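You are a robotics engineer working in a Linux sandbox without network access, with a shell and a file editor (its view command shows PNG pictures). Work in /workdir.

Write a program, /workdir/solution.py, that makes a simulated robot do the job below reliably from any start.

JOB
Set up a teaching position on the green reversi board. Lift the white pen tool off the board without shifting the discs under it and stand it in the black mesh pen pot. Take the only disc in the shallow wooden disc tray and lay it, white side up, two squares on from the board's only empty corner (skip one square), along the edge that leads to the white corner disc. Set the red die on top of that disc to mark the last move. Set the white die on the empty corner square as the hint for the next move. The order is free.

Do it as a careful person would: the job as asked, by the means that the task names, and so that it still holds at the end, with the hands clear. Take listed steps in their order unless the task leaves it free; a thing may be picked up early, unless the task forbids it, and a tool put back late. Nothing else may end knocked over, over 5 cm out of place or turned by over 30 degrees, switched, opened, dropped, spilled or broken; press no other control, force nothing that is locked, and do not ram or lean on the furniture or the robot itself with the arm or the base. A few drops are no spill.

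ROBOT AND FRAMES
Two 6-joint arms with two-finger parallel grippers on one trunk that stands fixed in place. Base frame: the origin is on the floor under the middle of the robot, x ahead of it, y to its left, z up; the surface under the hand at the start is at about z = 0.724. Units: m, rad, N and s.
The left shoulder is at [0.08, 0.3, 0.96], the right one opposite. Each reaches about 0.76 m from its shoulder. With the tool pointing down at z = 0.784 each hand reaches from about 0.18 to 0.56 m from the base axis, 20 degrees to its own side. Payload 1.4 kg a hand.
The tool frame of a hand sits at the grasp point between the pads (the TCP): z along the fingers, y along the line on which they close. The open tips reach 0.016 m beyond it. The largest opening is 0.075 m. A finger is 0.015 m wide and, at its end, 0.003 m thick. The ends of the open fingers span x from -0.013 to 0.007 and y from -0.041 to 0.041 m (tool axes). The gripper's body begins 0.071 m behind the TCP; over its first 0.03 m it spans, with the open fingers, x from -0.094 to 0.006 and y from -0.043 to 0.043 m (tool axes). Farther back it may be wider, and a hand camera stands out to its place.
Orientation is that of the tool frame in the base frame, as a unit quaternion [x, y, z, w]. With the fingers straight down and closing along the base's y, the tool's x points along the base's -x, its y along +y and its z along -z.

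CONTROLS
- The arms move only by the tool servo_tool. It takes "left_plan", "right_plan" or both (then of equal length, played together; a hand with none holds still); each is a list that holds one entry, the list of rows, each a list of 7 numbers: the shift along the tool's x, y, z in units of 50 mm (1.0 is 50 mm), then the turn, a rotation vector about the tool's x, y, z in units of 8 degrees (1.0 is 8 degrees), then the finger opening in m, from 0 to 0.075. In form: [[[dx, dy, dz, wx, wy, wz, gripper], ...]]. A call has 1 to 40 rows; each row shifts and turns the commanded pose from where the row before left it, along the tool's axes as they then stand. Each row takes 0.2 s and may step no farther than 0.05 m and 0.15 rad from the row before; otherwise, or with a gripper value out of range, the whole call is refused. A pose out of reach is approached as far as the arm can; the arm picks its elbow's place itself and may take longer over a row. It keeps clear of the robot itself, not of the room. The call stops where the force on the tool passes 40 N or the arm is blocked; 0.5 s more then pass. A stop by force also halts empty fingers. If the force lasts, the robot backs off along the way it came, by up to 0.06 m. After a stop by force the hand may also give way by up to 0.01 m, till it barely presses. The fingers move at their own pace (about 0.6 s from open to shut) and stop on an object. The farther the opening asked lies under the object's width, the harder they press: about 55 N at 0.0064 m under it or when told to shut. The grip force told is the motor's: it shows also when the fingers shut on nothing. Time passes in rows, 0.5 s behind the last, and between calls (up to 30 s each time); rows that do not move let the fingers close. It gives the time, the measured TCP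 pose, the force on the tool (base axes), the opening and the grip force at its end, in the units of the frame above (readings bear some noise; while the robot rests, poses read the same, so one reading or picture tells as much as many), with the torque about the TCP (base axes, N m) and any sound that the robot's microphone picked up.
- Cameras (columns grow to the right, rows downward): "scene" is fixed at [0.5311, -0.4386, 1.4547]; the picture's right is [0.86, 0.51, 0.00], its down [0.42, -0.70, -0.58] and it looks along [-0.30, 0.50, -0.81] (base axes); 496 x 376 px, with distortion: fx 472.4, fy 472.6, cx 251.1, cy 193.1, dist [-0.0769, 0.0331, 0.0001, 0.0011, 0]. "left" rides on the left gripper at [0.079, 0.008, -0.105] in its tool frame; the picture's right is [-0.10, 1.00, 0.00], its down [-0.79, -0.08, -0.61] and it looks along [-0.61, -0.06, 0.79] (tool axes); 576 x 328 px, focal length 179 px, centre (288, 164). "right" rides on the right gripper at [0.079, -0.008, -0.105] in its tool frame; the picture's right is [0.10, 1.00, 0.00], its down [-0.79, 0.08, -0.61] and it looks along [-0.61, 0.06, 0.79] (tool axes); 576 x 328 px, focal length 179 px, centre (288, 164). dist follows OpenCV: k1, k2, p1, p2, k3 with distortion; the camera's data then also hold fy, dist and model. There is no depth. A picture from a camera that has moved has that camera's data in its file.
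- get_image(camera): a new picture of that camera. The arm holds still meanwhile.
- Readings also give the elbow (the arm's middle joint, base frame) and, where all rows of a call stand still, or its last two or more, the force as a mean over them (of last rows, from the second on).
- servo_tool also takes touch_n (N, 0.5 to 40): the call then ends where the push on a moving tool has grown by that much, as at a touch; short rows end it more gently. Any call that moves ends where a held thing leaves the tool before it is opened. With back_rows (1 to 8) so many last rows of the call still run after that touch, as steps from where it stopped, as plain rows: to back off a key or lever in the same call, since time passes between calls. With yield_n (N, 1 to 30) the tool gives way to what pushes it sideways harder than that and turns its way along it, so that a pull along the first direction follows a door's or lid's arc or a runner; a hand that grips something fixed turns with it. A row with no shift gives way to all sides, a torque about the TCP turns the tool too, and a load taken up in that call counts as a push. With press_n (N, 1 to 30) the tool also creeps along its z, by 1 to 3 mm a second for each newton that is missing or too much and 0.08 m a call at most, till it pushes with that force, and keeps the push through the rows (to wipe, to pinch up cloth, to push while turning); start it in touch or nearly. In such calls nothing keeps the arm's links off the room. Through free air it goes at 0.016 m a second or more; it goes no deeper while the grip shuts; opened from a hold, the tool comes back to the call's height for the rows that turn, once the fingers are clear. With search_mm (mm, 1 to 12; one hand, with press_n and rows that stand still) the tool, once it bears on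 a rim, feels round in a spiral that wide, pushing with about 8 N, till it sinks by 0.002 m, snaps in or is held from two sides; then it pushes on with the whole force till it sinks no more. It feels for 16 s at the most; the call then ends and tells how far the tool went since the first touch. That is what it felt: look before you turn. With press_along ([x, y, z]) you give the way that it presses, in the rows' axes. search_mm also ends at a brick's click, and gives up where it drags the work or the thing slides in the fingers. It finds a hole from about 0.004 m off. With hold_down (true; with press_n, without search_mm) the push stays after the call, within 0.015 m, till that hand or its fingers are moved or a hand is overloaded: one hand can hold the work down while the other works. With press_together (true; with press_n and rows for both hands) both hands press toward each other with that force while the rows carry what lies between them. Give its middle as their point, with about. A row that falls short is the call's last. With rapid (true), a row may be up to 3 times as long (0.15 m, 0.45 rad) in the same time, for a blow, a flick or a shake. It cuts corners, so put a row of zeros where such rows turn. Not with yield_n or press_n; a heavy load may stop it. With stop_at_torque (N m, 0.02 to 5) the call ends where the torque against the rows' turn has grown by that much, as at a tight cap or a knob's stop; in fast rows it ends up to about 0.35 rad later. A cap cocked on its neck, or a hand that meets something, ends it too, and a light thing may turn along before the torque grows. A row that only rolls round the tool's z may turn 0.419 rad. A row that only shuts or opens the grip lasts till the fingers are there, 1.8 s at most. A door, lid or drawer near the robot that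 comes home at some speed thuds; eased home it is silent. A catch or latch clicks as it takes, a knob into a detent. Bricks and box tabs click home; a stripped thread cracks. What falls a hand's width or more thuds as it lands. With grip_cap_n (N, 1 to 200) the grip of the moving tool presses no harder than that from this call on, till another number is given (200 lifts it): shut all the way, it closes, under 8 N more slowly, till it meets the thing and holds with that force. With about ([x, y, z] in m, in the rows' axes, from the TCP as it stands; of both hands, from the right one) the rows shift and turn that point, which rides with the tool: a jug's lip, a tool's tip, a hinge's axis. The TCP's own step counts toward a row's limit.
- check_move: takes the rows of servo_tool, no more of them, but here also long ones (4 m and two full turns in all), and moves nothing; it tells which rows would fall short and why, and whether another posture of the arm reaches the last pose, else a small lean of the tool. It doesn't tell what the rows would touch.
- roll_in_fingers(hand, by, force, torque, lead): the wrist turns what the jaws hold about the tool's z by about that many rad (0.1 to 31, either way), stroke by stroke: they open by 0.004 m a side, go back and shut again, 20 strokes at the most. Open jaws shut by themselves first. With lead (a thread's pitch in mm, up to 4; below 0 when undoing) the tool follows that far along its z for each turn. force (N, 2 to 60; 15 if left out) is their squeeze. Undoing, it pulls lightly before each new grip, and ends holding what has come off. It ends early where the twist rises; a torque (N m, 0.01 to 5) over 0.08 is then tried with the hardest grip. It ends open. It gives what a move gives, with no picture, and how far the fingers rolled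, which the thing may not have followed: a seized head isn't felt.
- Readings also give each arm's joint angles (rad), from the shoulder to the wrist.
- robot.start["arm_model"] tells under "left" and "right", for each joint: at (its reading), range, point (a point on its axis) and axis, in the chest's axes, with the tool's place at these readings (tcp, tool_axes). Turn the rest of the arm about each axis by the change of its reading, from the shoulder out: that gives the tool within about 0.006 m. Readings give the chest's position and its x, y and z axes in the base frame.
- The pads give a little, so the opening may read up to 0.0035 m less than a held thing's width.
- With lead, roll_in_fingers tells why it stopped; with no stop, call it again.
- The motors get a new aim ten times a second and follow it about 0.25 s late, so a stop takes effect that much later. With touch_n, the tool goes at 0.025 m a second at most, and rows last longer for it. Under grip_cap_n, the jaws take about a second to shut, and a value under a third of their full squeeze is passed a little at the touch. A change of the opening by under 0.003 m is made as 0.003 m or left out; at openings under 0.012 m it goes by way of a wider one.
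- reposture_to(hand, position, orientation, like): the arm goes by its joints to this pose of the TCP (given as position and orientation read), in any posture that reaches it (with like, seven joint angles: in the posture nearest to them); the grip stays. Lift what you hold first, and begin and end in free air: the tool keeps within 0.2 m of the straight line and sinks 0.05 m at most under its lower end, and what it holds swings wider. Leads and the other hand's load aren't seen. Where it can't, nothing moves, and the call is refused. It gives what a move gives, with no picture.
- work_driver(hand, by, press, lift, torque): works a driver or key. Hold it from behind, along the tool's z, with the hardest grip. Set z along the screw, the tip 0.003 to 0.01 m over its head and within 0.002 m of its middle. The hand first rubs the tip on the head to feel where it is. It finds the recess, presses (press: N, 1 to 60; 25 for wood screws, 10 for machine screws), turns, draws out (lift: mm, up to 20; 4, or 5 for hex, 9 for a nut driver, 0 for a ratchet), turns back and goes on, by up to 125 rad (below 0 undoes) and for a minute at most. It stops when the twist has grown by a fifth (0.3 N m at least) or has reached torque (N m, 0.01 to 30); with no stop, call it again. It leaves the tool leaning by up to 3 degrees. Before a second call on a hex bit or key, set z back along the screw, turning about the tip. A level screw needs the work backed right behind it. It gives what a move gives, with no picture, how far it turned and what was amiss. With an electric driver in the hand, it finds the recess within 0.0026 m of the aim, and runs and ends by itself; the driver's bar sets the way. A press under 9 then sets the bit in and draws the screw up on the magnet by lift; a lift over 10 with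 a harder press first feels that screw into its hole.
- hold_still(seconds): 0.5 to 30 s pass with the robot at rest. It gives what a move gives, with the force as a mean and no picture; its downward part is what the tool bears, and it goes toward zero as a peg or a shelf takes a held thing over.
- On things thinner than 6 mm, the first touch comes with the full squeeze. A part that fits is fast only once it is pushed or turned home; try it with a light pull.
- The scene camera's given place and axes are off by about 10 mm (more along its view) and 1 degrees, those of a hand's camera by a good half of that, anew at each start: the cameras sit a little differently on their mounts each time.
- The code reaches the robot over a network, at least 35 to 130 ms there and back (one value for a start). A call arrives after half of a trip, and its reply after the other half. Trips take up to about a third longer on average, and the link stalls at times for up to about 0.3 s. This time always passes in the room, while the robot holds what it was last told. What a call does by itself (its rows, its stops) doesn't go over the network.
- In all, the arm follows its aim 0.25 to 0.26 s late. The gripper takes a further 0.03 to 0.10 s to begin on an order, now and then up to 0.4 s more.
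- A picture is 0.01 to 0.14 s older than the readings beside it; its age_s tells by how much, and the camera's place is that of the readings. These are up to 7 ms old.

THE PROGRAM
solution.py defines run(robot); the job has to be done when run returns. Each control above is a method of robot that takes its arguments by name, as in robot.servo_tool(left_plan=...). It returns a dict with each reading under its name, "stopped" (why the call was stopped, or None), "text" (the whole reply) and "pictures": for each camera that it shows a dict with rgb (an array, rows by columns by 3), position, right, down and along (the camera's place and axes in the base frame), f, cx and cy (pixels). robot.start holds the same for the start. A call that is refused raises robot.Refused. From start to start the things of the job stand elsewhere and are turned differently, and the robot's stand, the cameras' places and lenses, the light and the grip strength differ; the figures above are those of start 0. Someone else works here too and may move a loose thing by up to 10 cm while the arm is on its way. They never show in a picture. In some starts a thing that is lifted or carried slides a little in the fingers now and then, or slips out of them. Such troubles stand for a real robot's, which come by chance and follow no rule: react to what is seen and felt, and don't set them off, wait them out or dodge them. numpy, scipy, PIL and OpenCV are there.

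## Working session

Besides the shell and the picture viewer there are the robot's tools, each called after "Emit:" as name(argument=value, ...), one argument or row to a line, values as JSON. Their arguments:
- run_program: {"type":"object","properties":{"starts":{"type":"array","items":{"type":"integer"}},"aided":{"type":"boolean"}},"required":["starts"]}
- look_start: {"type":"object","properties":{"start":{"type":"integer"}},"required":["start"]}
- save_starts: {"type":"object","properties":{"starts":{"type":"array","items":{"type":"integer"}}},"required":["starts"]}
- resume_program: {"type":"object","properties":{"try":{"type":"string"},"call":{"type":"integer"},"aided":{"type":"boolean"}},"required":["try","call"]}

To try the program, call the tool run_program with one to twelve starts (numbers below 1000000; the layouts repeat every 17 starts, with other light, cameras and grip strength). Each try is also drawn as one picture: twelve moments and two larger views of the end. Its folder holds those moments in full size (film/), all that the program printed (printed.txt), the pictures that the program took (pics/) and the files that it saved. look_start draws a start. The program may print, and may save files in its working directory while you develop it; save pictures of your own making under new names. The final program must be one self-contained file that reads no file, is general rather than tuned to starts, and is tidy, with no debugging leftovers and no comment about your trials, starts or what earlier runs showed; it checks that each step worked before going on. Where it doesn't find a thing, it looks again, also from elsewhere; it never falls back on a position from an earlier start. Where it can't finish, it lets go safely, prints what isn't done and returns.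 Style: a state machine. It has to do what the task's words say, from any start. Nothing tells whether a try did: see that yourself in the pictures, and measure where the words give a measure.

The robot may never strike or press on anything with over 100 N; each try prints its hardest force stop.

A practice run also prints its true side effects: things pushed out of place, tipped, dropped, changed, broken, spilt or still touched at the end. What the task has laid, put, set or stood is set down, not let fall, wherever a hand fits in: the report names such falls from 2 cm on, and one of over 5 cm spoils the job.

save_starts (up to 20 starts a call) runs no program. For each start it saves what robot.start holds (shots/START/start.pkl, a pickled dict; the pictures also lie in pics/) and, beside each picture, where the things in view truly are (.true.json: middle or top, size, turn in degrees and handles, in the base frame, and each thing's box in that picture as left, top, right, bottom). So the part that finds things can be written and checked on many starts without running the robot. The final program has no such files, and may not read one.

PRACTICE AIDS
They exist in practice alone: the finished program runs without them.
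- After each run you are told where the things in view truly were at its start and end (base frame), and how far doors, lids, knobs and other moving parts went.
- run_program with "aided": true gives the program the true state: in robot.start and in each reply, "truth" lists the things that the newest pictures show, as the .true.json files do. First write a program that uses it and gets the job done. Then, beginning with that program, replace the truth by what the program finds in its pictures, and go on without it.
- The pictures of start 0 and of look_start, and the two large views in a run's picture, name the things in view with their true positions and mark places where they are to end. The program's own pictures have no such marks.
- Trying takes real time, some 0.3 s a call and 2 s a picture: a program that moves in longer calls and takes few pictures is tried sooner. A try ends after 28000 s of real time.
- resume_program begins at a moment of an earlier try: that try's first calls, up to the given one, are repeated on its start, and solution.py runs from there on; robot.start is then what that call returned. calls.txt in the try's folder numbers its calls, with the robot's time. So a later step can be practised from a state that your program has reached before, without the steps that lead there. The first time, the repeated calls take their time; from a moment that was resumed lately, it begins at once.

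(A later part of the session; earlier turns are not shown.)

```bash
cd /workdir; cat src/a_geometry.py src/b_view.py src/d_arm.py src/e_rig.py src/f_things.py
```

```text
"""Set up a reversi teaching position with a two-armed robot.

The board's grid is the yardstick: every picture that shows it corrects a model of
where the hands and cameras truly are. A state machine surveys the table, does the
next open step, and surveys again until the position stands.
"""
import copy
import functools
import itertools

import cv2
import numpy as np
from scipy.optimize import minimize
from scipy.spatial.distance import cdist
from scipy.spatial.transform import Rotation

# Sizes of the things, in m.
TABLE_GUESS = 0.724
SQUARE = 0.042
BOARD_HEIGHT, BOARD_HALF, BOARD_RIM = 0.024, 0.190, 0.007
TRAY_HALF, TRAY_HEIGHT, TRAY_FLOOR, TRAY_WALL = np.array([0.08, 0.0475]), 0.018, 0.0055, 0.005
DISC_RADIUS, DISC_HEIGHT = 0.017, 0.0063
DIE = 0.016
PEN_HALF, PEN_WIDTH, PEN_HEIGHT = 0.0675, 0.012, 0.011
POT_RADIUS, POT_FOOT_RADIUS, POT_HEIGHT, POT_FLOOR = 0.039, 0.035, 0.097, 0.004
PENCIL_LENGTH = 0.175
BOTTLE_RADIUS, BOTTLE_HEIGHT = 0.019, 0.096

WORK_RADIUS = 0.68  # from the base axis
HOVER = 0.04  # height above a grasp at which the hand travels and looks
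SPARE = 0.016  # opening beyond a thing's width
# Turn, pitch and roll of the tool in rad, and its height over the board in m.
CALIBRATION_VIEWS = [(0.0, 0.25, 0.0, 0.2), (0.8, 0.1, 0.2, 0.17), (-0.9, 0.45, -0.2, 0.17), (0.3, 0.55, 0.0, 0.1)]
# Arm, bearing from its shoulder in rad and distance in m of the spots that are looked at.
SURVEY_VIEWS = [("left", 0.05, 0.36), ("left", -0.35, 0.44), ("left", -0.7, 0.33), ("right", 0.95, 0.44),
                ("right", 0.4, 0.36), ("right", 0.0, 0.42), ("left", 0.4, 0.44), ("left", -1.0, 0.46)]
BOARD_VIEWS = [None, ("left", -0.6, 0.42), ("right", 0.4, 0.42), ("left", -1.0, 0.46)]  # None: the fixed camera
TRIES, TROUBLES = 7, 20  # for one thing, and in all

UP = np.array([0.0, 0.0, 1.0])
FINGERS_DOWN = np.diag([-1.0, 1.0, -1.0])


class Trouble(Exception):
    """A step went wrong in a way that another try may mend."""


# ---------------------------------------------------------------- geometry

def rotation(vector):
    return cv2.Rodrigues(np.asarray(vector, float))[0]


def rotvec(matrix):
    return Rotation.from_matrix(matrix[:3, :3]).as_rotvec()


def frame(axes, origin):
    pose = np.eye(4)
    pose[:3, :3], pose[:3, 3] = axes, origin
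    return pose


def inverse(pose):
    return frame(pose[:3, :3].T, -pose[:3, :3].T @ pose[:3, 3])


def twist(six):
    return frame(rotation(six[3:]), six[:3])


def untwist(pose):
    return np.r_[pose[:3, 3], rotvec(pose)]


def transform(pose, points):
    return np.asarray(points) @ pose[:3, :3].T + pose[:3, 3]


def shifted(pose, shift):
    return frame(pose[:3, :3], pose[:3, 3] + shift)


def heading(angle):
    return np.array([np.cos(angle), np.sin(angle), 0.0])


def tool_axes(yaw, pitch, roll=0.0):
    """Fingers down, camera behind; a positive pitch leans the tips toward the yaw."""
    return rotation(yaw * UP) @ FINGERS_DOWN @ rotation([roll, 0, 0]) @ rotation([0, -pitch, 0])


def upright(position, yaw=0.0):
    return frame(rotation(yaw * UP), position)


def yaw_of(pose):
    return np.arctan2(pose[1, 0], pose[0, 0])


def unit(vector):
    return vector / np.linalg.norm(vector)


def apart(first, second):
    """The level distance of two poses."""
    return np.linalg.norm(first[:2, 3] - second[:2, 3])


def lattice(*axes):
    return np.stack(np.meshgrid(*axes, indexing="ij"), -1).reshape(-1, len(axes))


def box(half, height):
    return lattice([-half[0], half[0]], [-half[1], half[1]], [0, height])


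def circle(radius, height, count=24):
    angle = np.linspace(0, 2 * np.pi, count, endpoint=False)
    return np.c_[radius * np.cos(angle), radius * np.sin(angle), np.full(count, height)]


def best(options):
    """The best of these (rating, value) pairs, or None."""
    rated = [option for option in options if option[0] is not None]
    return max(rated, key=lambda option: option[0]) if rated else None


def jacobian(function, size, step=1e-5):
    base = function(np.zeros(size))
    return base, np.array([(function(d) - base) / step for d in np.eye(size) * step]).T


# ---------------------------------------------------------------- pictures

def camera_pose(picture):
    axes = np.array([picture["right"], picture["down"], picture["along"]]).T
    return frame(Rotation.from_matrix(axes).as_matrix(), picture["position"])


def sample(image, pixels, outside=0.0):
    """The image's values at any array of pixel positions."""
    flat = np.asarray(pixels, np.float32).reshape(-1, 2)
    block = np.zeros((len(flat) // 1024 + 1, 1024, 2), np.float32)
    block.reshape(-1, 2)[:len(flat)] = flat
    values = cv2.remap(image, block, None, cv2.INTER_LINEAR, borderMode=cv2.BORDER_CONSTANT,
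                       borderValue=[outside] * 4)
    return values.reshape((-1,) + image.shape[2:])[:len(flat)].reshape(np.shape(pixels)[:-1] + image.shape[2:])


def ramp(values, low, high):
    return np.clip((values - low) / (high - low), 0, 1).astype(np.float32)


def blur(image, sigma):
    return cv2.GaussianBlur(image, (0, 0), sigma)


def beyond(corners, pixels):
    """How far each pixel lies outside the convex hull of these corners."""
    hull = cv2.convexHull(corners.astype(np.float32))[:, 0]
    edge = np.roll(hull, -1, 0) - hull
    normal = edge[:, ::-1] * np.float32([1, -1]) / (np.linalg.norm(edge, axis=1)[:, None] + 1e-9)
    return (normal @ np.float32(pixels).T - (hull * normal).sum(1)[:, None]).max(0)


def coverage(corners, pixels, softness):
    """How much of each pixel lies in the convex hull of these corners."""
    return np.clip(0.5 - beyond(corners, pixels) / softness, 0, 1)


def fill(image, corners, value):
    hull = cv2.convexHull(np.round(corners * 8).astype(np.int32))
    return cv2.fillConvexPoly(image, hull, value, shift=3)


class View:
    """A picture with its camera."""

    def __init__(self, picture):
        self.rgb = np.asarray(picture["rgb"], np.float32)
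        self.size = np.array(self.rgb.shape[1::-1])
        self.focal = np.array([picture["f"], picture.get("fy", picture["f"])])
        self.centre = np.array([picture["cx"], picture["cy"]]) - 0.5
        self.distortion = np.array(picture.get("dist", np.zeros(5)), float)
        self.given = camera_pose(picture)
        self.pose = self.given.copy()
        red, green, blue = np.moveaxis(blur(self.rgb, 0.6), 2, 0)
        self.green = (ramp((np.minimum(green, 1.4 * blue) - red) / (red + green + blue + 40), 0.04, 0.10)
                      * ramp(1.35 * green - blue, 0, 15))

    def sort_colours(self, white, table):
        """How surely each pixel shows each colour, given this camera's white and some points on the table."""
        rgb = blur(self.rgb, 0.5) / np.float32(white)
        rgb /= np.percentile(rgb.mean(2), 96)
        red, green, blue = np.moveaxis(rgb, 2, 0)
        most, coolness = rgb.max(2), blue / (red + 0.01)
        spots = self.project(table)
        wood = sample(coolness, spots)[sample(red, spots) > 0.7]
        wood = np.clip(np.percentile(wood, 60), 0.62, 0.85) if len(wood) > 200 else 0.73
        paleness = (coolness - wood) / (1 - wood)
        reddish = ramp((red - 1.9 * green + 0.9 * blue) / (red + green + blue + 0.6), 0.03, 0.09)
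        wooden = ramp(red, 0.3, 0.45) * (1 - reddish)
        self.colours = {
            "white": ramp(paleness, 0.3, 0.65) * ramp(red / (most + 0.01), 0.7, 0.85) * ramp(blue, 0.35, 0.65),
            "red": reddish,
            "black": ramp(most, 0.55, 0.35),
            "amber": ramp(coolness / wood - 0.5 * red, 0.42, 0.3) * wooden,
            "wood": ramp(paleness, 0.4, 0.2) * wooden,
            "green": ramp((green - red) / (most + 0.1), -0.03, 0.08),
        }

    def project(self, points, pose=None):
        pose = self.pose if pose is None else pose
        local = (np.asarray(points) - pose[:3, 3]) @ pose[:3, :3]
        x, y = np.moveaxis(local[..., :2] / np.maximum(local[..., 2:], 1e-3), -1, 0)
        if self.distortion.any():
            k1, k2, p1, p2, k3 = self.distortion
            r = np.minimum(x * x + y * y, 2)
            scale = 1 + r * (k1 + r * (k2 + r * k3))
            x, y = (x * scale + 2 * p1 * x * y + p2 * (r + 2 * x * x),
                    y * scale + 2 * p2 * x * y + p1 * (r + 2 * y * y))
        return np.clip(np.stack([x, y], -1) * self.focal + self.centre, -5000, 5000)

    def rays(self, pixels):
        flat = (np.asarray(pixels, float) - self.centre) / self.focal
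        if self.distortion.any():
            flat = cv2.undistortPoints(flat.reshape(-1, 1, 2), np.eye(3), self.distortion).reshape(flat.shape)
        return np.concatenate([flat, np.ones(flat.shape[:-1] + (1,))], -1)

    def ground(self, pixels, height):
        """Where the pixels' rays meet a level plane."""
        rays = self.rays(pixels) @ self.pose[:3, :3].T
        return self.pose[:3, 3] + rays * (height - self.pose[2, 3]) / np.minimum(rays[..., 2:], -1e-3)

    def scale(self, point):
        """Pixels to the metre at a point."""
        return self.focal[0] / np.linalg.norm(self.pose[:3, 3] - point)

    def inside(self, pixels, margin=2):
        return ((pixels >= margin) & (pixels <= self.size - 1 - margin)).all(-1)

    def silhouette(self, solids, margin=0):
        mask = np.zeros(self.size[::-1], np.uint8)
        for solid in solids:
            ahead = solid[(solid - self.pose[:3, 3]) @ self.pose[:3, 2] > 0.04]
            if len(ahead) > 2:
                fill(mask, self.project(ahead), 1)
        return cv2.dilate(mask, np.ones((2 * margin + 1,) * 2)) > 0


# ---------------------------------------------------------------- arms

# A finger's sections: z, x of its back and front edge, thickness.
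FINGER = [(0.016, -0.0027, 0.0065, 0.0021), (0.004, -0.011, 0.007, 0.0038), (-0.006, -0.019, 0.007, 0.0057),
          (-0.014, -0.026, 0.007, 0.007), (-0.053, -0.05, 0.007, 0.024), (-0.071, -0.06, 0.007, 0.024)]
HAND_BODY = lattice(np.linspace(-0.094, 0.006, 6), np.linspace(-0.048, 0.048, 5), [-0.068, -0.101])
WRIST = np.vstack([circle(0.045, z, 10) for z in (-0.13, -0.16, -0.2)]) - [0.044, 0, 0]
HAND_CAMERA = lattice([0.03, 0.06, 0.1], [-0.025, 0, 0.025], [-0.13, -0.09])
PINCH = np.array([0.0, 0.0, 0.012])
WIDE_OPEN = 0.075


def finger(side, opening):
    """The corners of a finger's sections in the tool frame."""
    return np.array([[(x, side * (opening / 2 + y), z) for x in (back, front) for y in (0, thickness)]
                     for z, back, front, thickness in FINGER])


def hand_points(opening):
    corners = np.concatenate([finger(side, opening) for side in (-1, 1)], 1)
    edges = np.linspace(corners[:-1], corners[1:], 3, endpoint=False).reshape(-1, 3)
    return np.vstack([edges, HAND_BODY, WRIST, HAND_CAMERA])


class Arm:
    """Kinematics of one arm and a Kalman filter for how it departs from its readings."""

    JOINTS = [0, 1, 3, 4, 5, 6]
    # The filter's state: the camera's mount, the joints' offsets and give, the shoulder's pose, and all else.
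    MOUNT, OFFSET, FLEX, BASE, REST = slice(0, 6), slice(6, 12), slice(12, 18), slice(18, 24), slice(24, 30)
    ERROR = np.r_[[0] * 12, [0, 0.001, 0.0004, 0.008, 0.016, 0], [0, 0, 0, 0, -0.02, 0], [0] * 6]
    SPREAD = np.ravel([[0.005, 0.005, 0.011, 0.009, 0.009, 0.009], [0.005, 0.01, 0.01, 0.06, 0.05, 0.05],
                       [0, 0.0005, 0.0007, 0.004, 0.008, 0], [0.022, 0.022, 0.022, 0.005, 0.006, 0.02],
                       [0.0006, 0.0006, 0.0006, 0.002, 0.002, 0.002]])
    LINK_WEIGHTS = np.array([14.4, 9.6, 4.6, 3.9, 6.9])
    PLAY = np.array([0.003, 0.0006, 0.0003, 0.0004, 0.0013, 0.0006])
    FRICTION = np.array([0.003, 0.012, 0.004, 0.003, 0.004, 0.004])

    def __init__(self, name, start):
        self.name = name
        model, chest = start["arm_model"][name], np.array(start["chest position"])
        self.home = np.array(model["at"])[self.JOINTS]
        self.limits = np.array(model["range"])[self.JOINTS]
        self.points = np.array(model["point"])[self.JOINTS] + chest
        self.axes = np.array(model["axis"])[self.JOINTS]
        self.axes /= np.linalg.norm(self.axes, axis=1)[:, None]
        self.tool = frame(Rotation.from_matrix(np.array(model["tool_axes"]).T).as_matrix(), model["tcp"] + chest)
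        self.forget()
        self.joints, self.slack, self.sense = self.home.copy(), np.zeros(6), np.zeros(6)
        self.read(start)
        self.mount = inverse(self.reading) @ camera_pose(start["pictures"][name])
        self.command = self.reading.copy()
        self.grip, self.sag, self.pressing = min(self.opening, WIDE_OPEN), np.zeros(6), False

    def read(self, reply):
        joints = np.array(reply[self.name + "_joint angles"])[self.JOINTS]
        moved = joints - self.joints
        self.slack = np.clip(self.slack - np.where(abs(moved) > 0.0015, moved, 0), -self.PLAY, self.PLAY)
        keep = np.ones(30)
        keep[self.REST] = np.exp(-np.linalg.norm(moved) / 0.4)
        self.error *= keep
        self.cover = self.cover * np.outer(keep, keep) + np.diag(self.SPREAD ** 2 * (1 - keep ** 2))
        self.joints = joints
        self.reading = frame(Rotation.from_quat(reply[self.name + "_orientation"]).as_matrix(),
                             reply[self.name + "_position"])
        self.opening = reply[self.name + "_opening"]
        self.force = np.array(reply[self.name + "_wrist_force"])

    def forget(self):
        self.error, self.cover = self.ERROR.copy(), np.diag(self.SPREAD ** 2)

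    def chain(self, joints):
        """The tool's pose and the joints' points and axes."""
        turn, shift, points, axes = np.eye(3), np.zeros(3), [], []
        for point, axis, angle in zip(self.points, self.axes, joints - self.home):
            points.append(turn @ point + shift)
            axes.append(turn @ axis)
            turn = turn @ rotation(axis * angle)
            shift = points[-1] - turn @ point
        return frame(turn, shift) @ self.tool, np.array(points), np.array(axes)

    def solve(self, pose, seed=None, margin=0.06):
        """Joint angles that read as this pose, or None."""
        joints = np.array(self.home if seed is None else seed)
        scale = np.array([1, 1, 1, 0.2, 0.2, 0.2])
        for _ in range(30):
            tool, points, axes = self.chain(joints)
            miss = np.r_[pose[:3, 3] - tool[:3, 3], rotvec(pose @ inverse(tool))] * scale
            if np.linalg.norm(miss) < 3e-4:
                return joints
            rates = np.c_[np.cross(axes, tool[:3, 3] - points), axes] * scale
            step = np.linalg.solve(rates @ rates.T + 1e-4 * np.eye(6), rates @ miss)
            moved = np.clip(joints + step * min(1, 0.5 / abs(step).max()),
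                            self.limits[:, 0] + margin, self.limits[:, 1] - margin)
            if abs(moved - joints).max() < 2e-4:
                break
            joints = moved
        return None

    def departure(self, joints, error):
        """The true tool frame in the tool frame that is read."""
        tool, points, axes = self.chain(joints)
        middles = np.r_[(points[1:5] + points[2:]) / 2, [transform(tool, [-0.04, 0, -0.09])]]
        carried = np.triu(np.ones((6, 5)), -1) * self.LINK_WEIGHTS
        lever = carried @ middles - carried.sum(1)[:, None] * points
        torque = axes[:, 1] * lever[:, 0] - axes[:, 0] * lever[:, 1]
        bent = self.chain(joints + error[self.OFFSET] + error[self.FLEX] * torque + self.slack)[0]
        foot = frame(np.eye(3), self.points[0])
        return inverse(tool) @ foot @ twist(error[self.BASE]) @ inverse(foot) @ bent @ twist(error[self.REST])

    @property
    def pose(self):
        return self.reading @ self.departure(self.joints, self.error)

    def lens(self, error=None):
        """The hand camera's true pose in the tool frame."""
        return self.mount @ twist((self.error if error is None else error)[self.MOUNT])

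    def camera(self, given, error=None):
        error = self.error if error is None else error
        return given @ inverse(self.mount) @ self.departure(self.joints, error) @ self.lens(error)

    def camera_cover(self, given):
        seen = inverse(self.camera(given))
        rates = jacobian(lambda d: untwist(seen @ self.camera(given, self.error + d)), len(self.error))[1]
        return rates @ self.cover @ rates.T

    def learn(self, residual, noise, gate):
        """Filter step on residual(error) = 0; an outlier is left out."""
        error = self.error.copy()
        for _ in range(2):
            miss, rates = jacobian(lambda d: residual(error + d), len(error))
            miss = miss + rates @ (self.error - error)
            weight = np.linalg.inv(rates @ self.cover @ rates.T + noise)
            gain = self.cover @ rates.T @ weight
            error = self.error - gain @ miss
        if miss @ weight @ miss > gate:
            return False
        self.error, self.cover = error, self.cover - gain @ rates @ self.cover
        return True

    def learn_camera(self, given, seen, information):
        noise = 1.5 * np.linalg.inv(information) + np.diag([0.0002] * 3 + [0.0007] * 3) ** 2
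        return self.learn(lambda error: untwist(inverse(seen) @ self.camera(given, error)), noise, 60)

    def reading_for(self, pose, seed=None, margin=0.06):
        """The reading at which the tool truly has this pose and its joint angles, or None."""
        joints = self.joints if seed is None else seed
        for _ in range(2):
            reading = pose @ inverse(self.departure(joints, self.error))
            joints = self.solve(reading, joints, margin)
            if joints is None:
                return None
        return reading, joints

    def bearing(self, point):
        return np.arctan2(point[1] - self.points[0, 1], point[0] - self.points[0, 0])

    def ease(self, pose):
        """How far the joints stay from their limits and the elbow from stretched; -1 if out of reach."""
        solved = self.reading_for(pose)
        if solved is None:
            return -1.0
        room = np.minimum(solved[1] - self.limits[:, 0], self.limits[:, 1] - solved[1])
        return min(room.min(), 2.9 - solved[1][2], 0.4 * (solved[1][2] - 0.5))

    def path(self, goals, step):
        """Readings and joint angles from here straight through these true poses, or None."""
        joints = self.solve(self.reading, self.joints, 0)
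        path = [(self.reading, self.joints if joints is None else joints)]
        for goal in goals:
            first, last = path[-1], self.reading_for(goal, path[-1][1], 0.02)
            if last is None:
                return None
            count = max(np.linalg.norm(last[0][:3, 3] - first[0][:3, 3]) / step,
                        np.linalg.norm(last[1] - first[1]) / 0.11)
            for share in np.linspace(0, 1, int(count) + 2)[1:-1]:
                joints = first[1] + share * (last[1] - first[1])
                swung = self.chain(joints)[0]
                straight = frame(swung[:3, :3], (first[0] + share * (last[0] - first[0]))[:3, 3])
                solved = self.solve(straight, joints, 0.02)
                path.append((swung, joints) if solved is None else (straight, solved))
            path.append(last)
        return path

    def climb(self, pose, height):
        """The poses that lead up to a height: straight up while the reach lasts, then toward the shoulder."""
        lift, back = (height - pose[2, 3]) * UP, -heading(self.bearing(pose[:3, 3]))
        if lift[2] <= 0:
            return []
        straight = [shifted(pose, share * lift) for share in (1, 0.8, 0.6, 0.4, 0.2)]
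        slanted = [shifted(pose, lift + draw * back) for draw in np.arange(0.02, 0.15, 0.02)]
        bend, top = (next(filter(self.reading_for, way), pose) for way in (straight, slanted))
        return [bend] if bend is straight[0] else [bend, top]

    def drag(self, joints):
        """By how much friction makes the tool trail its command."""
        tool, points, axes = self.chain(joints)
        return self.FRICTION * self.sense @ np.c_[np.cross(axes, tool[:3, 3] - points), axes]

    def commands(self, path):
        """The commands that lead the soft arm along a path."""
        lag = np.r_[self.command[:3, 3] - self.reading[:3, 3], rotvec(self.command @ inverse(self.reading))]
        most = np.repeat([0.03, 0.1], 3)
        if not self.pressing:
            self.sag = np.clip(lag - self.drag(path[0][1]), -most, most)
        for (_, before), (reading, joints) in zip(path, path[1:]):
            self.sense = np.clip(self.sense + (joints - before) / 0.004, -1, 1)
            lead = self.sag + self.drag(joints)
            yield frame(rotation(lead[3:]) @ reading[:3, :3], reading[:3, 3] + lead[:3])

    def rows(self, commands):
        rows = []
        for command in commands:
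            step = inverse(self.command) @ command
            count = int(max(np.linalg.norm(step[:3, 3]) / 0.048, np.linalg.norm(rotvec(step)) / 0.14)) + 1
            turn = rotvec(step) / count
            rows += [[*(step[:3, 3] @ rotation(turn * k) / count / 0.05), *(turn / np.radians(8)), self.grip]
                     for k in range(count)]
            self.command = command
        return rows

    def solids(self):
        """The arm as convex sets of points."""
        pose, points = self.pose, self.chain(self.joints)[1]
        fingers = [finger(side, self.opening) for side in (-1, 1)]
        hand = [part.reshape(-1, 3) for sections in fingers for part in (sections[:4], sections[3:])]
        hand += [np.vstack([sections[-1] for sections in fingers] + [HAND_BODY]), WRIST, HAND_CAMERA]
        bulk = lattice(*[[-0.05, 0.05]] * 3)
        return ([transform(pose, part) for part in hand]
                + [np.vstack([points[k] + bulk, points[k + 1] + bulk]) for k in range(5)])

    def find_fingertip(self, view, side):
        """How well a fingertip stands out in a picture, and where."""
        part = finger(side, self.opening)[:3]
        tip = view.project(part[0].mean(0), self.lens())
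        window, field = (tip + lattice(range(-k, k + 1), range(-k, k + 1)) for k in (9, 25))
        wedge = blur(coverage(view.project(part.reshape(-1, 3), self.lens()), window, 1).reshape(19, 19), 0.7)
        match = cv2.matchTemplate(-sample(view.rgb[..., 1], field).reshape(51, 51), wedge, cv2.TM_CCOEFF_NORMED)
        fine = lattice(*[np.arange(0, 32, 0.125)] * 2)
        match = cv2.remap(match, np.float32(fine[:, ::-1].reshape(256, 256, 2)), None, cv2.INTER_CUBIC)
        return match.max(), tip + fine[match.argmax()] - 16

    def learn_fingertips(self, views):
        """Ties the camera to the open fingertips, once each was seen before a plain background."""
        scores, seen = zip(*[best(self.find_fingertip(view, side) for view in views) for side in (-1, 1)])
        tips = [finger(side, self.opening)[0].mean(0) for side in (-1, 1)]
        return min(scores) > 1.02 - 0.009 * len(views) and self.learn(
            lambda error: (views[0].project(tips, self.lens(error)) - seen).ravel(), 0.3 ** 2 * np.eye(4), 40)


class Rig:
    """The robot: its two arms and its cameras."""

    def __init__(self, robot):
        self.robot = robot
        self.arms = {name: Arm(name, robot.start) for name in ("left", "right")}
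        self.forget()

    def forget(self):
        """Drops all that was learnt from pictures."""
        self.board = self.scene_pose = self.bare_table = None
        self.whites = {}
        for arm in self.arms.values():
            arm.forget()

    def play(self, arm, rows, **options):
        for first in range(0, len(rows), 40):
            plan = [[[float(value) for value in row] for row in rows[first:first + 40]]]
            try:
                reply = self.robot.servo_tool(**{arm.name + "_plan": plan}, **options)
            except self.robot.Refused as refusal:
                arm.command = arm.reading.copy()
                raise Trouble(f"a move was refused ({refusal})") from None
            for each in self.arms.values():
                each.read(reply)
            if reply["stopped"] or "out of reach" in reply["text"]:
                arm.command = arm.reading.copy()
                if reply["stopped"] or not np.allclose(np.array(rows)[:, :6], 0):
                    raise Trouble(reply["stopped"] or f"the {arm.name} arm fell short")

    def follow(self, arm, path):
        if path is None:
            raise Trouble(f"the {arm.name} arm can't reach")
        commands = list(arm.commands(path))
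        self.play(arm, arm.rows(commands + 2 * commands[-1:]))
        if np.linalg.norm(arm.reading[:3, 3] - path[-1][0][:3, 3]) > 0.008:
            self.play(arm, arm.rows(3 * commands[-1:]))
        arm.pressing = arm.force[2] > 4 and arm.reading[2, 3] - path[-1][0][2, 3] > 0.001

    def move(self, arm, *goals, step=0.03):
        self.follow(arm, arm.path(goals, step))

    def settle(self, arm, goal, tolerance=0.002, tries=2):
        for _ in range(tries):
            if arm.pressing or np.linalg.norm(arm.pose[:3, 3] - goal[:3, 3]) < tolerance:
                break
            self.move(arm, goal, step=0.01)

    def set_grip(self, arm, opening):
        """Moves the fingers and waits until they are there or rest on something."""
        arm.grip = opening
        for _ in range(4):
            before = arm.opening
            self.play(arm, arm.rows([arm.command] * 2), grip_cap_n=25)
            if min(abs(arm.opening - opening), abs(arm.opening - before)) < 0.0015:
                break

    def look(self, camera):
        """A new picture; the board's grid in it corrects the camera's pose."""
        view = View(self.robot.get_image(camera=camera)["pictures"][camera])
        view.fitted = False
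        if camera == "scene" and self.scene_pose is not None:
            view.pose, view.fitted = self.scene_pose, True
        elif camera != "scene":
            arm = self.arms[camera]
            arm.reading = view.given @ inverse(arm.mount)
            view.pose = arm.camera(view.given)
            fit = self.board and self.board.match(view, arm.camera_cover(view.given))
            view.fitted = bool(fit) and arm.learn_camera(view.given, *fit)
            view.pose = arm.camera(view.given)
        view.hidden = view.silhouette([solid for arm in self.arms.values() for solid in arm.solids()], 2)
        if camera in self.whites:
            view.sort_colours(self.whites[camera], self.bare_table)
        return view

    def scene_views(self):
        """A picture of the fixed camera, if that is tied to the board."""
        return [] if self.scene_pose is None else [self.look("scene")]


# ---------------------------------------------------------------- things

class Shape:
    """How a thing looks: its face shows its colour, its other parts may. Its frame lies on its underside.

    It is searched at these yaws, is easily mistaken for itself turned by the twins, and counts as
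    found from that contrast with its surround on.
    """

    def __init__(self, colour, face, parts, contrast, yaws=(0,), twins=(0,)):
        self.colour, self.face, self.parts, self.contrast = colour, face, parts, contrast
        self.yaws, self.twins, self.points = np.radians(yaws), np.radians(twins), np.vstack(parts)
        self.length, self.width, self.height = np.ptp(self.points, axis=0)


class Thing(Shape):
    """A thing to be moved: the fingertips' gap from its support, and how near its target it has to end."""

    def __init__(self, *looks, gap, tolerance=0.0):
        super().__init__(*looks)
        self.gap, self.tolerance = gap, tolerance


def lid(solid):
    return solid[solid[:, 2] == solid[:, 2].max()]


def walls(half, thickness, height):
    """The four walls of a flat box."""
    return [box(half * (1 - axis) + thickness / 2 * axis, height) + side * np.r_[(half - thickness / 2) * axis, 0]
            for axis in np.eye(2) for side in (-1, 1)]


DISC = np.vstack([circle(DISC_RADIUS, 0), circle(DISC_RADIUS, DISC_HEIGHT)])
CUBE = np.vstack([lattice(*np.outer(DIE / 2 - 0.0017 * (1 - axis), [-1, 1])) for axis in np.eye(3)]) + DIE / 2 * UP
PEN_BODY = lattice([-PEN_HALF, 0.029], [-PEN_WIDTH / 2, PEN_WIDTH / 2], [0, PEN_HEIGHT])
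PEN_POINT = np.vstack([lattice([0.029, 0.046], [-PEN_WIDTH / 2, PEN_WIDTH / 2], [0, PEN_HEIGHT]),
                       lattice([PEN_HALF], [-0.002, 0.002], [0.0035, 0.0075])])
POT = np.vstack([circle(POT_FOOT_RADIUS, 0), circle(POT_RADIUS, POT_HEIGHT)])
TRAY = box(TRAY_HALF, TRAY_HEIGHT)
BOTTLE = np.vstack([circle(BOTTLE_RADIUS, z) for z in (0, BOTTLE_HEIGHT - 0.009)] + [circle(0.01, BOTTLE_HEIGHT)])
DIE_TOP = lid(box([0.007, 0.007], DIE))
THINGS = {
    "disc": Thing("white", lid(DISC), [DISC], 0.65, gap=0.0003, tolerance=0.005),
    "red die": Thing("red", CUBE, [CUBE], 0.4, (0, 30, 60), (0, 35), gap=0.0025, tolerance=0.008),
    "white die": Thing("white", DIE_TOP, [CUBE], 0.58, (0, 30, 60), (0, 35), gap=0.0025, tolerance=0.008),
    "pen": Thing("white", lid(PEN_BODY), [PEN_BODY, PEN_POINT], 0.7, range(0, 180, 6), (0, 180), gap=0.0035),
}
SHAPES = {
    "tray": Shape("amber", TRAY, [TRAY], 0.45, range(0, 180, 10)),
    "pot": Shape("black", circle(POT_FOOT_RADIUS, POT_FLOOR), [POT], 0.6),
    "bottle": Shape("white", circle(0.014, BOTTLE_HEIGHT - 0.003), [BOTTLE], 0.65),
    **{name: THINGS[name] for name in ("red die", "pen", "disc", "white die")},
}


def pencil_line(foot, top):
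    """Points along a pencil that leans from one bearing on the pot's floor over another on its rim."""
    foot = POT_FLOOR * UP + (POT_FOOT_RADIUS - 0.004) * heading(foot)
    rim = POT_HEIGHT * UP + (POT_RADIUS - 0.006) * heading(top)
    return foot + np.linspace(0, PENCIL_LENGTH, 24)[:, None] * unit(rim - foot)
```

```bash
cd /workdir; cat src/g1_room.py; cat src/g2_see.py
```

```text
# ---------------------------------------------------------------- planning

class Room:
    """Height maps of what the hands have to keep clear of and of what may overhang; snags are poses that failed."""

    CELL, CORNER, SHAPE = 0.003, np.array([0.1, -0.6]), (440, 250)
    LEVELS = np.r_[np.arange(0, 0.05, 0.004), np.arange(0.05, 0.21, 0.01)]

    def __init__(self, table, solids, clutter, overhangs, snags):
        height = np.zeros(self.SHAPE, np.float32)
        for solid in sorted(solids, key=lambda solid: solid[:, 2].max()):
            fill(height, (solid[:, :2] - self.CORNER) / self.CELL, solid[:, 2].max() - table)
        self.table, self.height, self.snags = table, np.maximum(height, clutter), snags
        self.overhangs = cv2.dilate(overhangs, np.ones((5, 5)))

    def gaps(self):
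        return np.stack([cv2.distanceTransform(np.uint8(self.height <= level + 0.001), cv2.DIST_L2, 5)
                         for level in self.LEVELS[:-1]], -1).clip(0, 100) * self.CELL

    def cells(self, points):
        cells = np.clip(np.round((points[:, :2] - self.CORNER) / self.CELL), 0, np.array(self.SHAPE[::-1]) - 1)
        return tuple(cells.astype(int).T[::-1])

    def hides(self, view, pixels, height):
        """Whether something stands between the camera and what these pixels see at that height."""
        levels = self.LEVELS[self.table + self.LEVELS > height + 0.002]
        return np.any([self.height[self.cells(view.ground(pixels, self.table + level))] > level
                       for level in levels[self.table + levels < view.pose[2, 3]]], 0)

    def clearance(self, points, floor=0.0):
        """The points' distances from all that rises above the floor's height."""
        tops = self.table + self.LEVELS[1:]
        use = tops > floor + 0.0045
        return np.hypot(self.gaps[self.cells(points)][:, use], np.maximum(points[:, 2:] - tops[use], 0)).min(1)

    def freedom(self, pose, opening, floor):
        """A hand's clearance in multiples of what it should have; the fingertips need least."""
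        local = hand_points(opening)
        points = transform(pose, local)
        above = np.where(local[:, 2] < -0.04, points[:, 2] - floor, 1)
        return (np.minimum(self.clearance(points, floor), above) / (0.0056 - 0.1 * local[:, 2])).min()

    def overhung(self, points):
        """The share of these points that lies where something may overhang."""
        return np.mean(points[:, 2] < self.table + self.overhangs[self.cells(points)])

    def risk(self, pose, opening):
        share = self.overhung(transform(pose, hand_points(opening)))
        offsets = (np.r_[apart(snag, pose) / 0.02, rotvec(inverse(snag) @ pose) / 0.6] for snag in self.snags)
        return 6 * np.sqrt(share) + 2 * sum(np.exp(-offset @ offset) for offset in offsets)


def tips_at(point, axes, opening):
    """The tool's pose with its fingertips round a point and their lowest corner level with it."""
    fingers = np.vstack([finger(side, opening)[:2] for side in (-1, 1)]).reshape(-1, 3)
    position = point - axes @ PINCH
    position[2] = point[2] - (fingers @ axes[2]).min()
    return frame(axes, position)


def rate(arm, room, pose, opening, floor, cost=0.0):
    """How good a pose is to work in; None if it can't be had."""
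    freedom = room.freedom(pose, opening, floor)
    ease = arm.ease(pose) if freedom > 0.4 else -1
    if ease > 0.02:
        ease = min(ease, arm.ease(shifted(pose, HOVER * UP)))
    if ease < 0.02:
        return None
    turn = np.angle(np.exp(1j * (yaw_of(pose @ twist([0, 0, 0, 0, 0, np.pi])) - arm.bearing(pose[:3, 3]))))
    return -1 / min(freedom, 2.5) - 0.08 / min(ease, 0.4) - 0.05 * turn ** 2 - room.risk(pose, opening) - cost


def pinched(tool, pose, thing):
    """A thing's pose in the tool frame once the pads have centred it and laid themselves flat on it."""
    local = inverse(tool) @ pose
    middle, axis = thing.height / 2 * UP, local[:3, 2]
    if thing is THINGS["pen"]:
        middle[0], axis = transform(inverse(local), PINCH)[0], local[:3, 0]
    axes = rotation(np.cross(axis, unit(axis * [1, 0, 1]))) @ local[:3, :3]
    return frame(axes, transform(local, middle) * [1, 0, 1] - axes @ middle)


def release_options(arm, room, target, thing, in_hand):
    ahead = -inverse(in_hand)[:3, 0]
    for turn in np.radians(np.arange(-100, 101, 20)):
        yaw = arm.bearing(target) + turn - np.arctan2(ahead[1], ahead[0])
        pose = upright(target, yaw) @ inverse(in_hand)
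        yield rate(arm, room, pose, thing.width + 0.012, target[2]), pose


def plan_release(arm, world, name, in_hand):
    choice = best(release_options(arm, world.room(name), world.target(name), THINGS[name], in_hand))
    if choice is None:
        raise Trouble(f"the {name}'s place is out of reach")
    return choice[1]


def grasp_options(arms, world, name, pitches, turns, rolls=(0,), lifts=(0,)):
    """For each arm and pitch, the best grasp from which the thing can also be set down level."""
    thing, room, pose = THINGS[name], world.room(name), world.where[name]
    opening = thing.width + SPARE
    for arm, pitch in itertools.product(arms, np.radians(pitches)):
        takes = []
        for turn, roll, lift in itertools.product(np.radians(turns), np.radians(rolls), lifts):
            axes = tool_axes(yaw_of(pose) + turn, pitch, roll)
            grasp = tips_at(pose[:3, 3] + (thing.gap + lift) * UP, axes, opening)
            cost = 2 * abs(roll) + 100 * lift + 0.6 * (name != "disc") * abs(np.sin(2 * turn))
            takes.append((rate(arm, room, grasp, opening, pose[2, 3] + lift, cost), grasp))
        take = best(takes)
        leave = take and best(release_options(arm, room, world.target(name), thing, pinched(take[1], pose, thing)))
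        if leave:
            yield take[0] + leave[0] - 2 * (pitch - 0.3) ** 2, (arm, take[1])


def pen_grasp_options(arm, world):
    """Grasps just ahead of the pen's middle, with the hand's back toward its point."""
    room, pose, opening = world.room("pen"), world.where["pen"], PEN_WIDTH + SPARE
    for pitch, skew in itertools.product(np.radians([5, 12, 20, 28, -3]), np.radians([0, -15, 15])):
        axes = tool_axes(yaw_of(pose) + np.pi + skew, pitch)
        grasp = tips_at(transform(pose, [0.012, 0, THINGS["pen"].gap]), axes, opening)
        yield rate(arm, room, grasp, opening, pose[2, 3], abs(pitch - 0.08) + 8 * abs(skew)), (arm, grasp)


def plan_grasp(arms, world, name):
    """The arm and the tool's pose that take a thing best, or None. Odd grasps are tried where plain ones are poor."""
    pitches, rolls = (6, 14, 20, 26, 32, 38), range(-24, 25, 8)
    if name == "pen":
        choice = best(pen_grasp_options(arms["right"], world))
    elif name == "disc":
        choice = best(grasp_options(arms.values(), world, name, pitches, range(0, 360, 20)))
    else:
        choice = best(grasp_options(arms.values(), world, name, pitches, range(0, 360, 90), rolls))
        if choice is None or choice[0] < -3.2:
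            choice = best(grasp_options(arms.values(), world, name, (0, *pitches, 46), range(0, 360, 15), rolls,
                                        (0, DISC_HEIGHT)))
    return choice and choice[1]


def plan_slide(arms, world, name):
    """The arm, the pose of its shut fingers on top of a thing, and the shift that draws it into the open; or None."""
    room, pose = world.room(name), world.where[name]
    top = pose[:3, 3] + THINGS[name].height * UP
    shifts = circle(0.028, 0)
    shift = shifts[np.argmax(sum(room.clearance(pose[:3, 3] + share * shifts, pose[2, 3]) for share in (0.5, 1)))]
    options = []
    for arm, turn, pitch in itertools.product(arms.values(), np.radians(range(-80, 81, 20)), (0.05, 0.25, 0.45)):
        touch = tips_at(top, tool_axes(arm.bearing(top) + turn, pitch), 0)
        ratings = [rate(arm, room, each, 0, top[2], pitch / 2) for each in (touch, shifted(touch, shift))]
        options.append((None if None in ratings else sum(ratings), (arm, touch, shift)))
    choice = best(options)
    return choice and choice[1]


def pen_upright(position, lean, spin):
    """The pen with its point down; lean is a rotation vector, position is its middle."""
    axes = rotation(lean) @ rotation(spin * UP) @ rotation([0, np.pi / 2, 0])
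    return frame(axes, position - axes @ (PEN_HEIGHT / 2 * UP))


def plan_hand_over(giver, taker, world, in_hand):
    """The giver's pose with the pen's tail up, and the taker's pose in the pen's frame."""
    room, options = world.room("pen"), []
    grasps = []
    for quarter in range(4):
        axes = rotation([quarter * np.pi / 2, 0, 0]) @ rotation([0, np.pi / 2 - 0.4, 0])
        grasps.append(frame(axes, [0.02 - PEN_HALF, 0, PEN_HEIGHT / 2] - axes @ PINCH))
    for x, y, height, yaw, pitch in itertools.product((0.34, 0.42), (-0.03, 0.05), (0.13, 0.16), (0.8, 1.2, 1.57),
                                                      (1.3, 1.55)):
        offer = frame(tool_axes(yaw, pitch), [x, y, world.board.table + height])
        clear = room.clearance(transform(offer, np.vstack([hand_points(0.05), transform(in_hand, PEN_POINT)]))).min()
        ease = giver.ease(offer) if clear > 0.02 else -1
        if ease < 0.05:
            continue
        for grasp in grasps:
            take = offer @ in_hand @ grasp
            gap = cdist(transform(offer, hand_points(0.05)), transform(take, hand_points(0.05))).min()
            both = min(ease, taker.ease(take), taker.ease(shifted(take, 0.06 * UP))) if gap > 0.02 else -1
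            if both > 0.05:
                options.append((2 * min(both, 0.4) + 10 * min(gap, 0.04) - take[2, 2] - 2 * height, (offer, grasp)))
    if not options:
        raise Trouble("the hands can't meet")
    return best(options)[1]


def plan_stand(arm, world, in_hand, stands):
    """The pen's best pose among these (rating, foot, direction of its tail)."""
    room, options = world.room("pen"), []
    for (rating, foot, up), spin in itertools.product(stands, np.radians(np.arange(0, 360, 30))):
        pen = pen_upright(foot + PEN_HALF * up, np.arccos(up[2]) * unit(np.cross(UP, up)), spin)
        tool = pen @ inverse(in_hand)
        freedom = room.freedom(tool, PEN_WIDTH + 0.03, world.board.table)
        ease = min(arm.ease(tool), arm.ease(shifted(tool, 0.13 * up))) if freedom > 0.4 else -1
        if ease > 0.05:
            options.append((rating - 1 / min(freedom, 2.5) + 2 * min(ease, 0.3), pen))
    if not options:
        raise Trouble("the pen can't be set down")
    return best(options)[1]


def stands_in_pot(world):
    """Stands on the pot's floor that are clear of the pencil and lean the way the pen will rest."""
    steps, stands = np.linspace(0, 1, 12)[:, None], []
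    for foot, mouth in itertools.product(circle(0.019, POT_FLOOR, 16), circle(0.02, POT_HEIGHT, 16)):
        way = (mouth - foot) * [1, 1, 0]
        if not 0.012 < np.linalg.norm(way) < 0.032:
            continue
        rest = next(spot for spot in mouth + np.arange(0, 0.04, 0.001)[:, None] * unit(way)
                    if np.linalg.norm(spot[:2]) > POT_RADIUS - PEN_WIDTH / 2)
        swept = np.vstack([foot + steps * (top - foot) for top in (mouth, rest)])
        clearance = cdist(swept, world.pencil).min(initial=0.025)
        stands.append((100 * clearance, world.where["pot"][:3, 3] + foot, unit(mouth - foot)))
    return sorted(stands, key=lambda stand: -stand[0])[:8]


def stands_on_table(world, table):
    """Stands from which the pen sinks on to a free stretch amid these points of the table; the flatter, the better."""
    room, stands = world.room("pen"), []
    for middle, way in itertools.product(table[::7], circle(1, 0, 8)):
        stretch = middle + np.linspace(-PEN_HALF, PEN_HALF, 12)[:, None] * way
        if cdist(stretch, table).min(1).max() < 0.01:
            stands.append((100 * room.clearance(stretch).min(), stretch[0], way))
    return [(rating - rise, foot, unit(way + rise * UP))
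            for rating, foot, way in sorted(stands, key=lambda stand: -stand[0])[:16] for rise in (0.6, 1.2)]


# ---------------------------------------------------------------- seeing

class Sighting:
    """The pixels round a shape in one picture: where they show its colour and where they lack it."""

    def __init__(self, view, shape, pose, evidence, room):
        self.view, self.shape = view, shape
        middle = shape.face.mean(0) * [1, 1, 0]
        half = abs(shape.points - middle).max(0)[:2] + 0.014 + 0.1 * shape.width
        corners = view.project(transform(pose, middle + box(half, shape.height)))
        rows, columns = np.nonzero(fill(np.zeros(view.size[::-1], np.uint8), corners, 1))
        self.stride = int(np.sqrt(len(rows) / 2500)) + 1
        self.pixels = np.c_[columns, rows][(rows % self.stride == 0) & (columns % self.stride == 0)]
        free = ~room.hides(view, self.pixels, pose[2, 3] + shape.face[:, 2].max()) if len(self.pixels) else 0
        self.shows, self.lacks = (image[self.pixels[:, 1], self.pixels[:, 0]] * free for image in evidence)
        outline = cv2.convexHull(np.float32(view.project(transform(pose, shape.face))))
        self.area = cv2.contourArea(outline) / self.stride ** 2 + 8
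        self.margin = 1.5 + min(0.4 * shape.width, 0.012) * view.scale(pose[:3, 3])

    def outside(self, pose, solids):
        return np.min([beyond(self.view.project(transform(pose, solid)), self.pixels) for solid in solids], 0)

    def score(self, pose):
        face, parts = (np.clip(0.5 - self.outside(pose, solids) / (self.stride + 0.5), 0, 1)
                       for solids in ([self.shape.face], self.shape.parts))
        return (parts @ self.shows - face @ self.lacks) / self.area

    def verdict(self, pose):
        """The share of the face that is in sight, and by how much it has more of the colour than its surround."""
        gap, seen = self.outside(pose, self.shape.parts), self.shows + self.lacks
        face, ring = self.outside(pose, [self.shape.face]) < -0.5, (gap > 1.5) & (gap < self.margin)
        filled, spilt = (self.shows[zone].sum() / (seen[zone].sum() + 1) for zone in (face, ring))
        return seen[face].sum() / self.area, filled - spilt


def fit_shape(shape, sightings, guess, turns):
    """The pose in the plane of the guess that fits the pictures best, starting from each of these turns."""
    scale = np.array([0.005, 0.005, min(0.4, 0.012 / shape.length)])[:2 + (len(shape.yaws) > 1)]
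    middle = upright(shape.face.mean(0))

    def moved(change, turn):
        x, y, yaw = np.r_[change * scale, 0][:3]
        return guess @ middle @ upright([x, y, 0], yaw + turn) @ inverse(middle)

    def cost(change, turn):
        return 0.002 * change @ change - sum(sighting.score(moved(change, turn)) for sighting in sightings)

    def descend(turn):
        change = np.zeros(len(scale))
        for size in (1.0, -0.6):
            simplex = change + size * np.vstack([0 * scale, np.eye(len(scale))])
            change = minimize(cost, change, (turn,), "Nelder-Mead",
                              options={"initial_simplex": simplex, "xatol": 0.04, "fatol": 1, "maxfev": 150}).x
        return -cost(change, turn), moved(change, turn)

    return best(map(descend, turns))[1]


def stands_out(views, colour, points):
    """How much more of a colour these points show than their surround, in all pictures but the most telling."""
    shows, seen = [], 0
    for view in views:
        shade, pixels = view.colours[colour], view.project(points)
        visible = sample(np.float32(~view.hidden), pixels)
        shows.append(visible * sample(shade - blur(shade, 0.014 * view.scale(points.reshape(-1, 3)[0])), pixels))
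        seen = seen + visible
    return (np.sum(shows, 0) - np.max(shows, 0)) / np.maximum(seen - 1, 1.5)


def doubt(points):
    """Things of the job lie within reach, so what looks like one far away is likely something else."""
    return 2.5 * np.maximum(np.linalg.norm(points[..., :2], axis=-1) - WORK_RADIUS, 0)


class World:
    """What lies where on the table."""

    STEP = 0.002
    PLANE = lattice(np.arange(0.15, 0.75, STEP), np.arange(-0.55, 0.6, STEP), [0]).reshape(300, -1, 3)

    def __init__(self, board, snags=()):
        self.board, self.snags, self.where, self.placed = board, snags, {}, set()
        self.clutter = self.overhangs = np.zeros(Room.SHAPE)
        self.corner, self.square = board.targets()
        self.pencil = self.pen_end = np.zeros((0, 3))  # points, from the pot's foot
        self.pen_brought_to = None  # the pot's pose at that time

    def target(self, name):
        if name == "red die":
            return self.where["disc"][:3, 3] + DISC_HEIGHT * UP
        return transform(self.board.pose, Board.CELLS[self.square if name == "disc" else self.corner])

    def in_place(self, name):
        if name == "pen":
            return len(self.pen_end) > 0
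        if name not in self.where or name == "red die" and not self.in_place("disc"):
            return False
        tolerance = THINGS[name].tolerance + 0.002 * (name in self.placed)
        return np.linalg.norm(self.where[name][:3, 3] - self.target(name)) < tolerance

    def missing(self):
        return {"tray", "pot", *THINGS} - self.where.keys() - ({"pen"} if len(self.pen_end) else set())

    def solids(self, name):
        return [transform(self.where[name], part) for part in SHAPES[name].parts]

    def room(self, without):
        board = self.board
        slab = [box([BOARD_HALF] * 2, 0)] + walls(np.full(2, BOARD_HALF), BOARD_HALF - 4.03 * SQUARE, BOARD_RIM)
        solids = [transform(board.pose, solid) for solid in slab] + board.discs()
        for name in self.where.keys() - {without}:
            parts = walls(TRAY_HALF, TRAY_WALL, TRAY_HEIGHT) if name == "tray" else SHAPES[name].parts
            solids += [transform(self.where[name], part) for part in parts]
        if "pot" in self.where and without != "pot":
            solids += [self.where["pot"][:3, 3] + point + box([0.005] * 2, 0.005)
                       for point in np.vstack([self.pencil, self.pen_end])]
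        return Room(board.table, solids, self.clutter, self.overhangs, self.snags)

    def on_board(self, points):
        return abs(transform(inverse(self.board.pose), points)[..., :2]).max(-1) < BOARD_HALF

    def grounded(self, name, pose):
        """The pose, set down on what lies under it."""
        point, height = pose[:3, 3], self.board.table
        if self.on_board(point):
            discs = self.board.discs() + (self.solids("disc") if name != "disc" and "disc" in self.where else [])
            nearest = min(np.linalg.norm((disc.mean(0) - point)[:2]) for disc in discs)
            height = self.board.top + DISC_HEIGHT * (name == "pen" or nearest < DISC_RADIUS)
        elif name in THINGS and "tray" in self.where:
            height += TRAY_FLOOR * (abs(transform(inverse(self.where["tray"]), point)[:2]) < TRAY_HALF).all()
        return shifted(pose, (height - point[2]) * UP)

    def evidence(self, name, view):
        """Where a picture shows a thing's colour, unless another thing accounts for that, and where it doesn't."""
        colour = SHAPES[name].colour
        others = [other for other in self.where if other != name and SHAPES[other].colour == colour]
        alike = view.silhouette([solid for other in others for solid in self.solids(other)], 1)
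        if name in self.where:
            alike &= ~view.silhouette(self.solids(name), 2)
        if colour == "white":
            alike |= view.silhouette(self.board.discs(white_only=name == "pen"), 1)
        elif colour == "black":
            alike |= view.silhouette([self.board.solid()], 1)
        shade = view.colours[colour]
        return shade * ~(view.hidden | alike), (1 - shade) * ~view.hidden

    def candidates(self, name, views):
        """The poses at which a thing's face stands out most from its surround."""
        shape = SHAPES[name]
        level = self.board.table + 0.002 + shape.face[:, 2].mean() + BOARD_HEIGHT * self.on_board(self.PLANE)
        plane = self.PLANE + level[..., None] * UP
        shows, lacks = sum(sample(np.dstack(self.evidence(name, view)), view.project(plane))
                           for view in views).transpose(2, 0, 1)
        shade, margin = (shows + 0.1) / (shows + lacks + 0.4), min(0.5 * shape.width, 0.014)
        span = int((shape.length * 0.7 + 2 * margin) / self.STEP)
        window, matches = lattice(*[np.arange(-span, span + 1) * self.STEP] * 2, [0]), []
        for yaw in shape.yaws:
            local = (window @ rotation(yaw * UP))[:, :2]
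            face = beyond(shape.face[:, :2], local) < 0
            gap = np.min([beyond(part[:, :2], local) for part in shape.parts], 0)
            ring = (gap > 0.003) & (gap < 0.003 + margin)
            kernel = np.float32(face / face.sum() - ring / ring.sum()).reshape(2 * span + 1, -1)
            matches.append(cv2.filter2D(shade, -1, kernel))
        match, yaws = (np.max(matches, 0) - doubt(plane)).ravel(), shape.yaws[np.argmax(matches, 0)].ravel()
        points = plane.reshape(-1, 3)
        for _ in range(3):
            peak = match.argmax()
            yield upright(points[peak], yaws[peak])
            match[np.linalg.norm(points - points[peak], axis=1) < shape.length] = -1

    def fit(self, name, views, guess, turns=(0,), sights=0.4):
        """How convincing the best pose near a guess is if it should be in sight that often, and that pose."""
        shape, room = SHAPES[name], self.room(name)
        sightings = [Sighting(view, shape, guess, self.evidence(name, view), room) for view in views]
        sightings = [sighting for sighting in sightings if (sighting.shows + sighting.lacks).sum() > 10]
        if not sightings:
            return 0, guess
        pose = fit_shape(shape, sightings, guess, turns)
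        shares, contrasts = np.array([sighting.verdict(pose) for sighting in sightings]).T
        return shares @ contrasts / max(shares.sum(), sights) - doubt(pose[:3, 3]), pose

    def locate(self, name, views):
        """Finds a thing near its last place, or else anywhere; it is forgotten if the pictures don't show it."""
        shape, quality, pose = SHAPES[name], 0, self.where.pop(name, None)
        if pose is not None:
            quality, pose = self.fit(name, views, self.grounded(name, pose), shape.twins, 0.6)
        if quality < shape.contrast:
            quality, pose = best(self.fit(name, views, self.grounded(name, guess), shape.twins, 1.4)
                                 for guess in self.candidates(name, views))
        if quality >= shape.contrast:
            self.where[name] = self.fit(name, views, self.grounded(name, pose), shape.twins)[1]

    def look_closer(self, name, view):
        """A thing's pose by a picture from close by, or None if it isn't where it was."""
        quality, pose = self.fit(name, [view], self.where[name], SHAPES[name].twins)
        if quality < 0.6 * SHAPES[name].contrast:
            return None
        self.where[name] = self.grounded(name, pose)
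        return self.where[name]

    def look_into_pot(self, views):
        """Finds the pot, the pencil in it and, if the pen was brought there, its white end above the rim."""
        self.pen_end = self.pen_end[:0]
        self.locate("pot", views)
        if "pot" not in self.where:
            return
        pot, bearings = self.where["pot"][:3, 3], np.radians(np.arange(0, 360, 6))
        rods = np.array([pencil_line(foot, top) for foot in bearings[::2] for top in bearings])
        quality, rod = best(zip(stands_out(views, "green", pot + rods).mean(1), rods))
        if quality > 0.15:
            self.pencil = rod
        if self.pen_brought_to is None or apart(self.where["pot"], self.pen_brought_to) > 0.11:
            return
        spots = lattice(*[np.arange(-0.054, 0.055, 0.003)] * 2, np.arange(POT_HEIGHT + 0.015, 0.137, 0.003))
        spots = spots[np.linalg.norm(spots[:, :2], axis=1) < 0.054]
        quality, spot = best(zip(stands_out(views, "white", pot + spots), spots))
        if quality > 0.35:
            self.pen_end = spot + circle(0.012, 0.01, 8)

    def carve(self, views):
        """Finds what else stands on the table: columns through which the pictures show no wood."""
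        rise, (rows, columns) = 0.012, Room.SHAPE
        levels = np.arange(0, 0.15, rise)
        cells = lattice(range(0, columns, 2), range(0, rows, 2), [0]) * Room.CELL + [*Room.CORNER, self.board.table]
        known = [self.board.solid()] + [solid for name in self.where for solid in self.solids(name)]
        bare = covered = 0
        for view in views:
            pixels = view.project(cells.reshape(columns // 2, rows // 2, 1, 3) + levels[:, None] * UP)
            telling = ~(view.hidden | view.silhouette(known, 3))
            bare = bare + sample(view.colours["wood"] * telling, pixels)
            covered = covered + sample((1 - view.colours["wood"]) * telling, pixels)
        behind_table = np.cumsum((bare[..., 0] > 1.5) & (covered[..., 0] < 0.3), 0) > 8
        solid = (covered > 2 * bare + 1.2) & behind_table[..., None]
        tops = [(solid * np.cumprod(solid | (levels < gap), 2) * (levels + rise)).max(2).T for gap in (0, 0.05)]
        self.clutter, self.overhangs = (np.kron(top * (top > 0.02), np.ones((2, 2))) for top in tops)

    def recognise(self, views, held):
        self.clutter = np.zeros(Room.SHAPE)
        self.look_into_pot(views)
        for name in SHAPES:
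            if name not in (held, "pot") and not (name == "pen" and self.in_place(name)):
                self.locate(name, views)
        self.placed = {name for name in THINGS if self.in_place(name)}
        self.carve(views)
```

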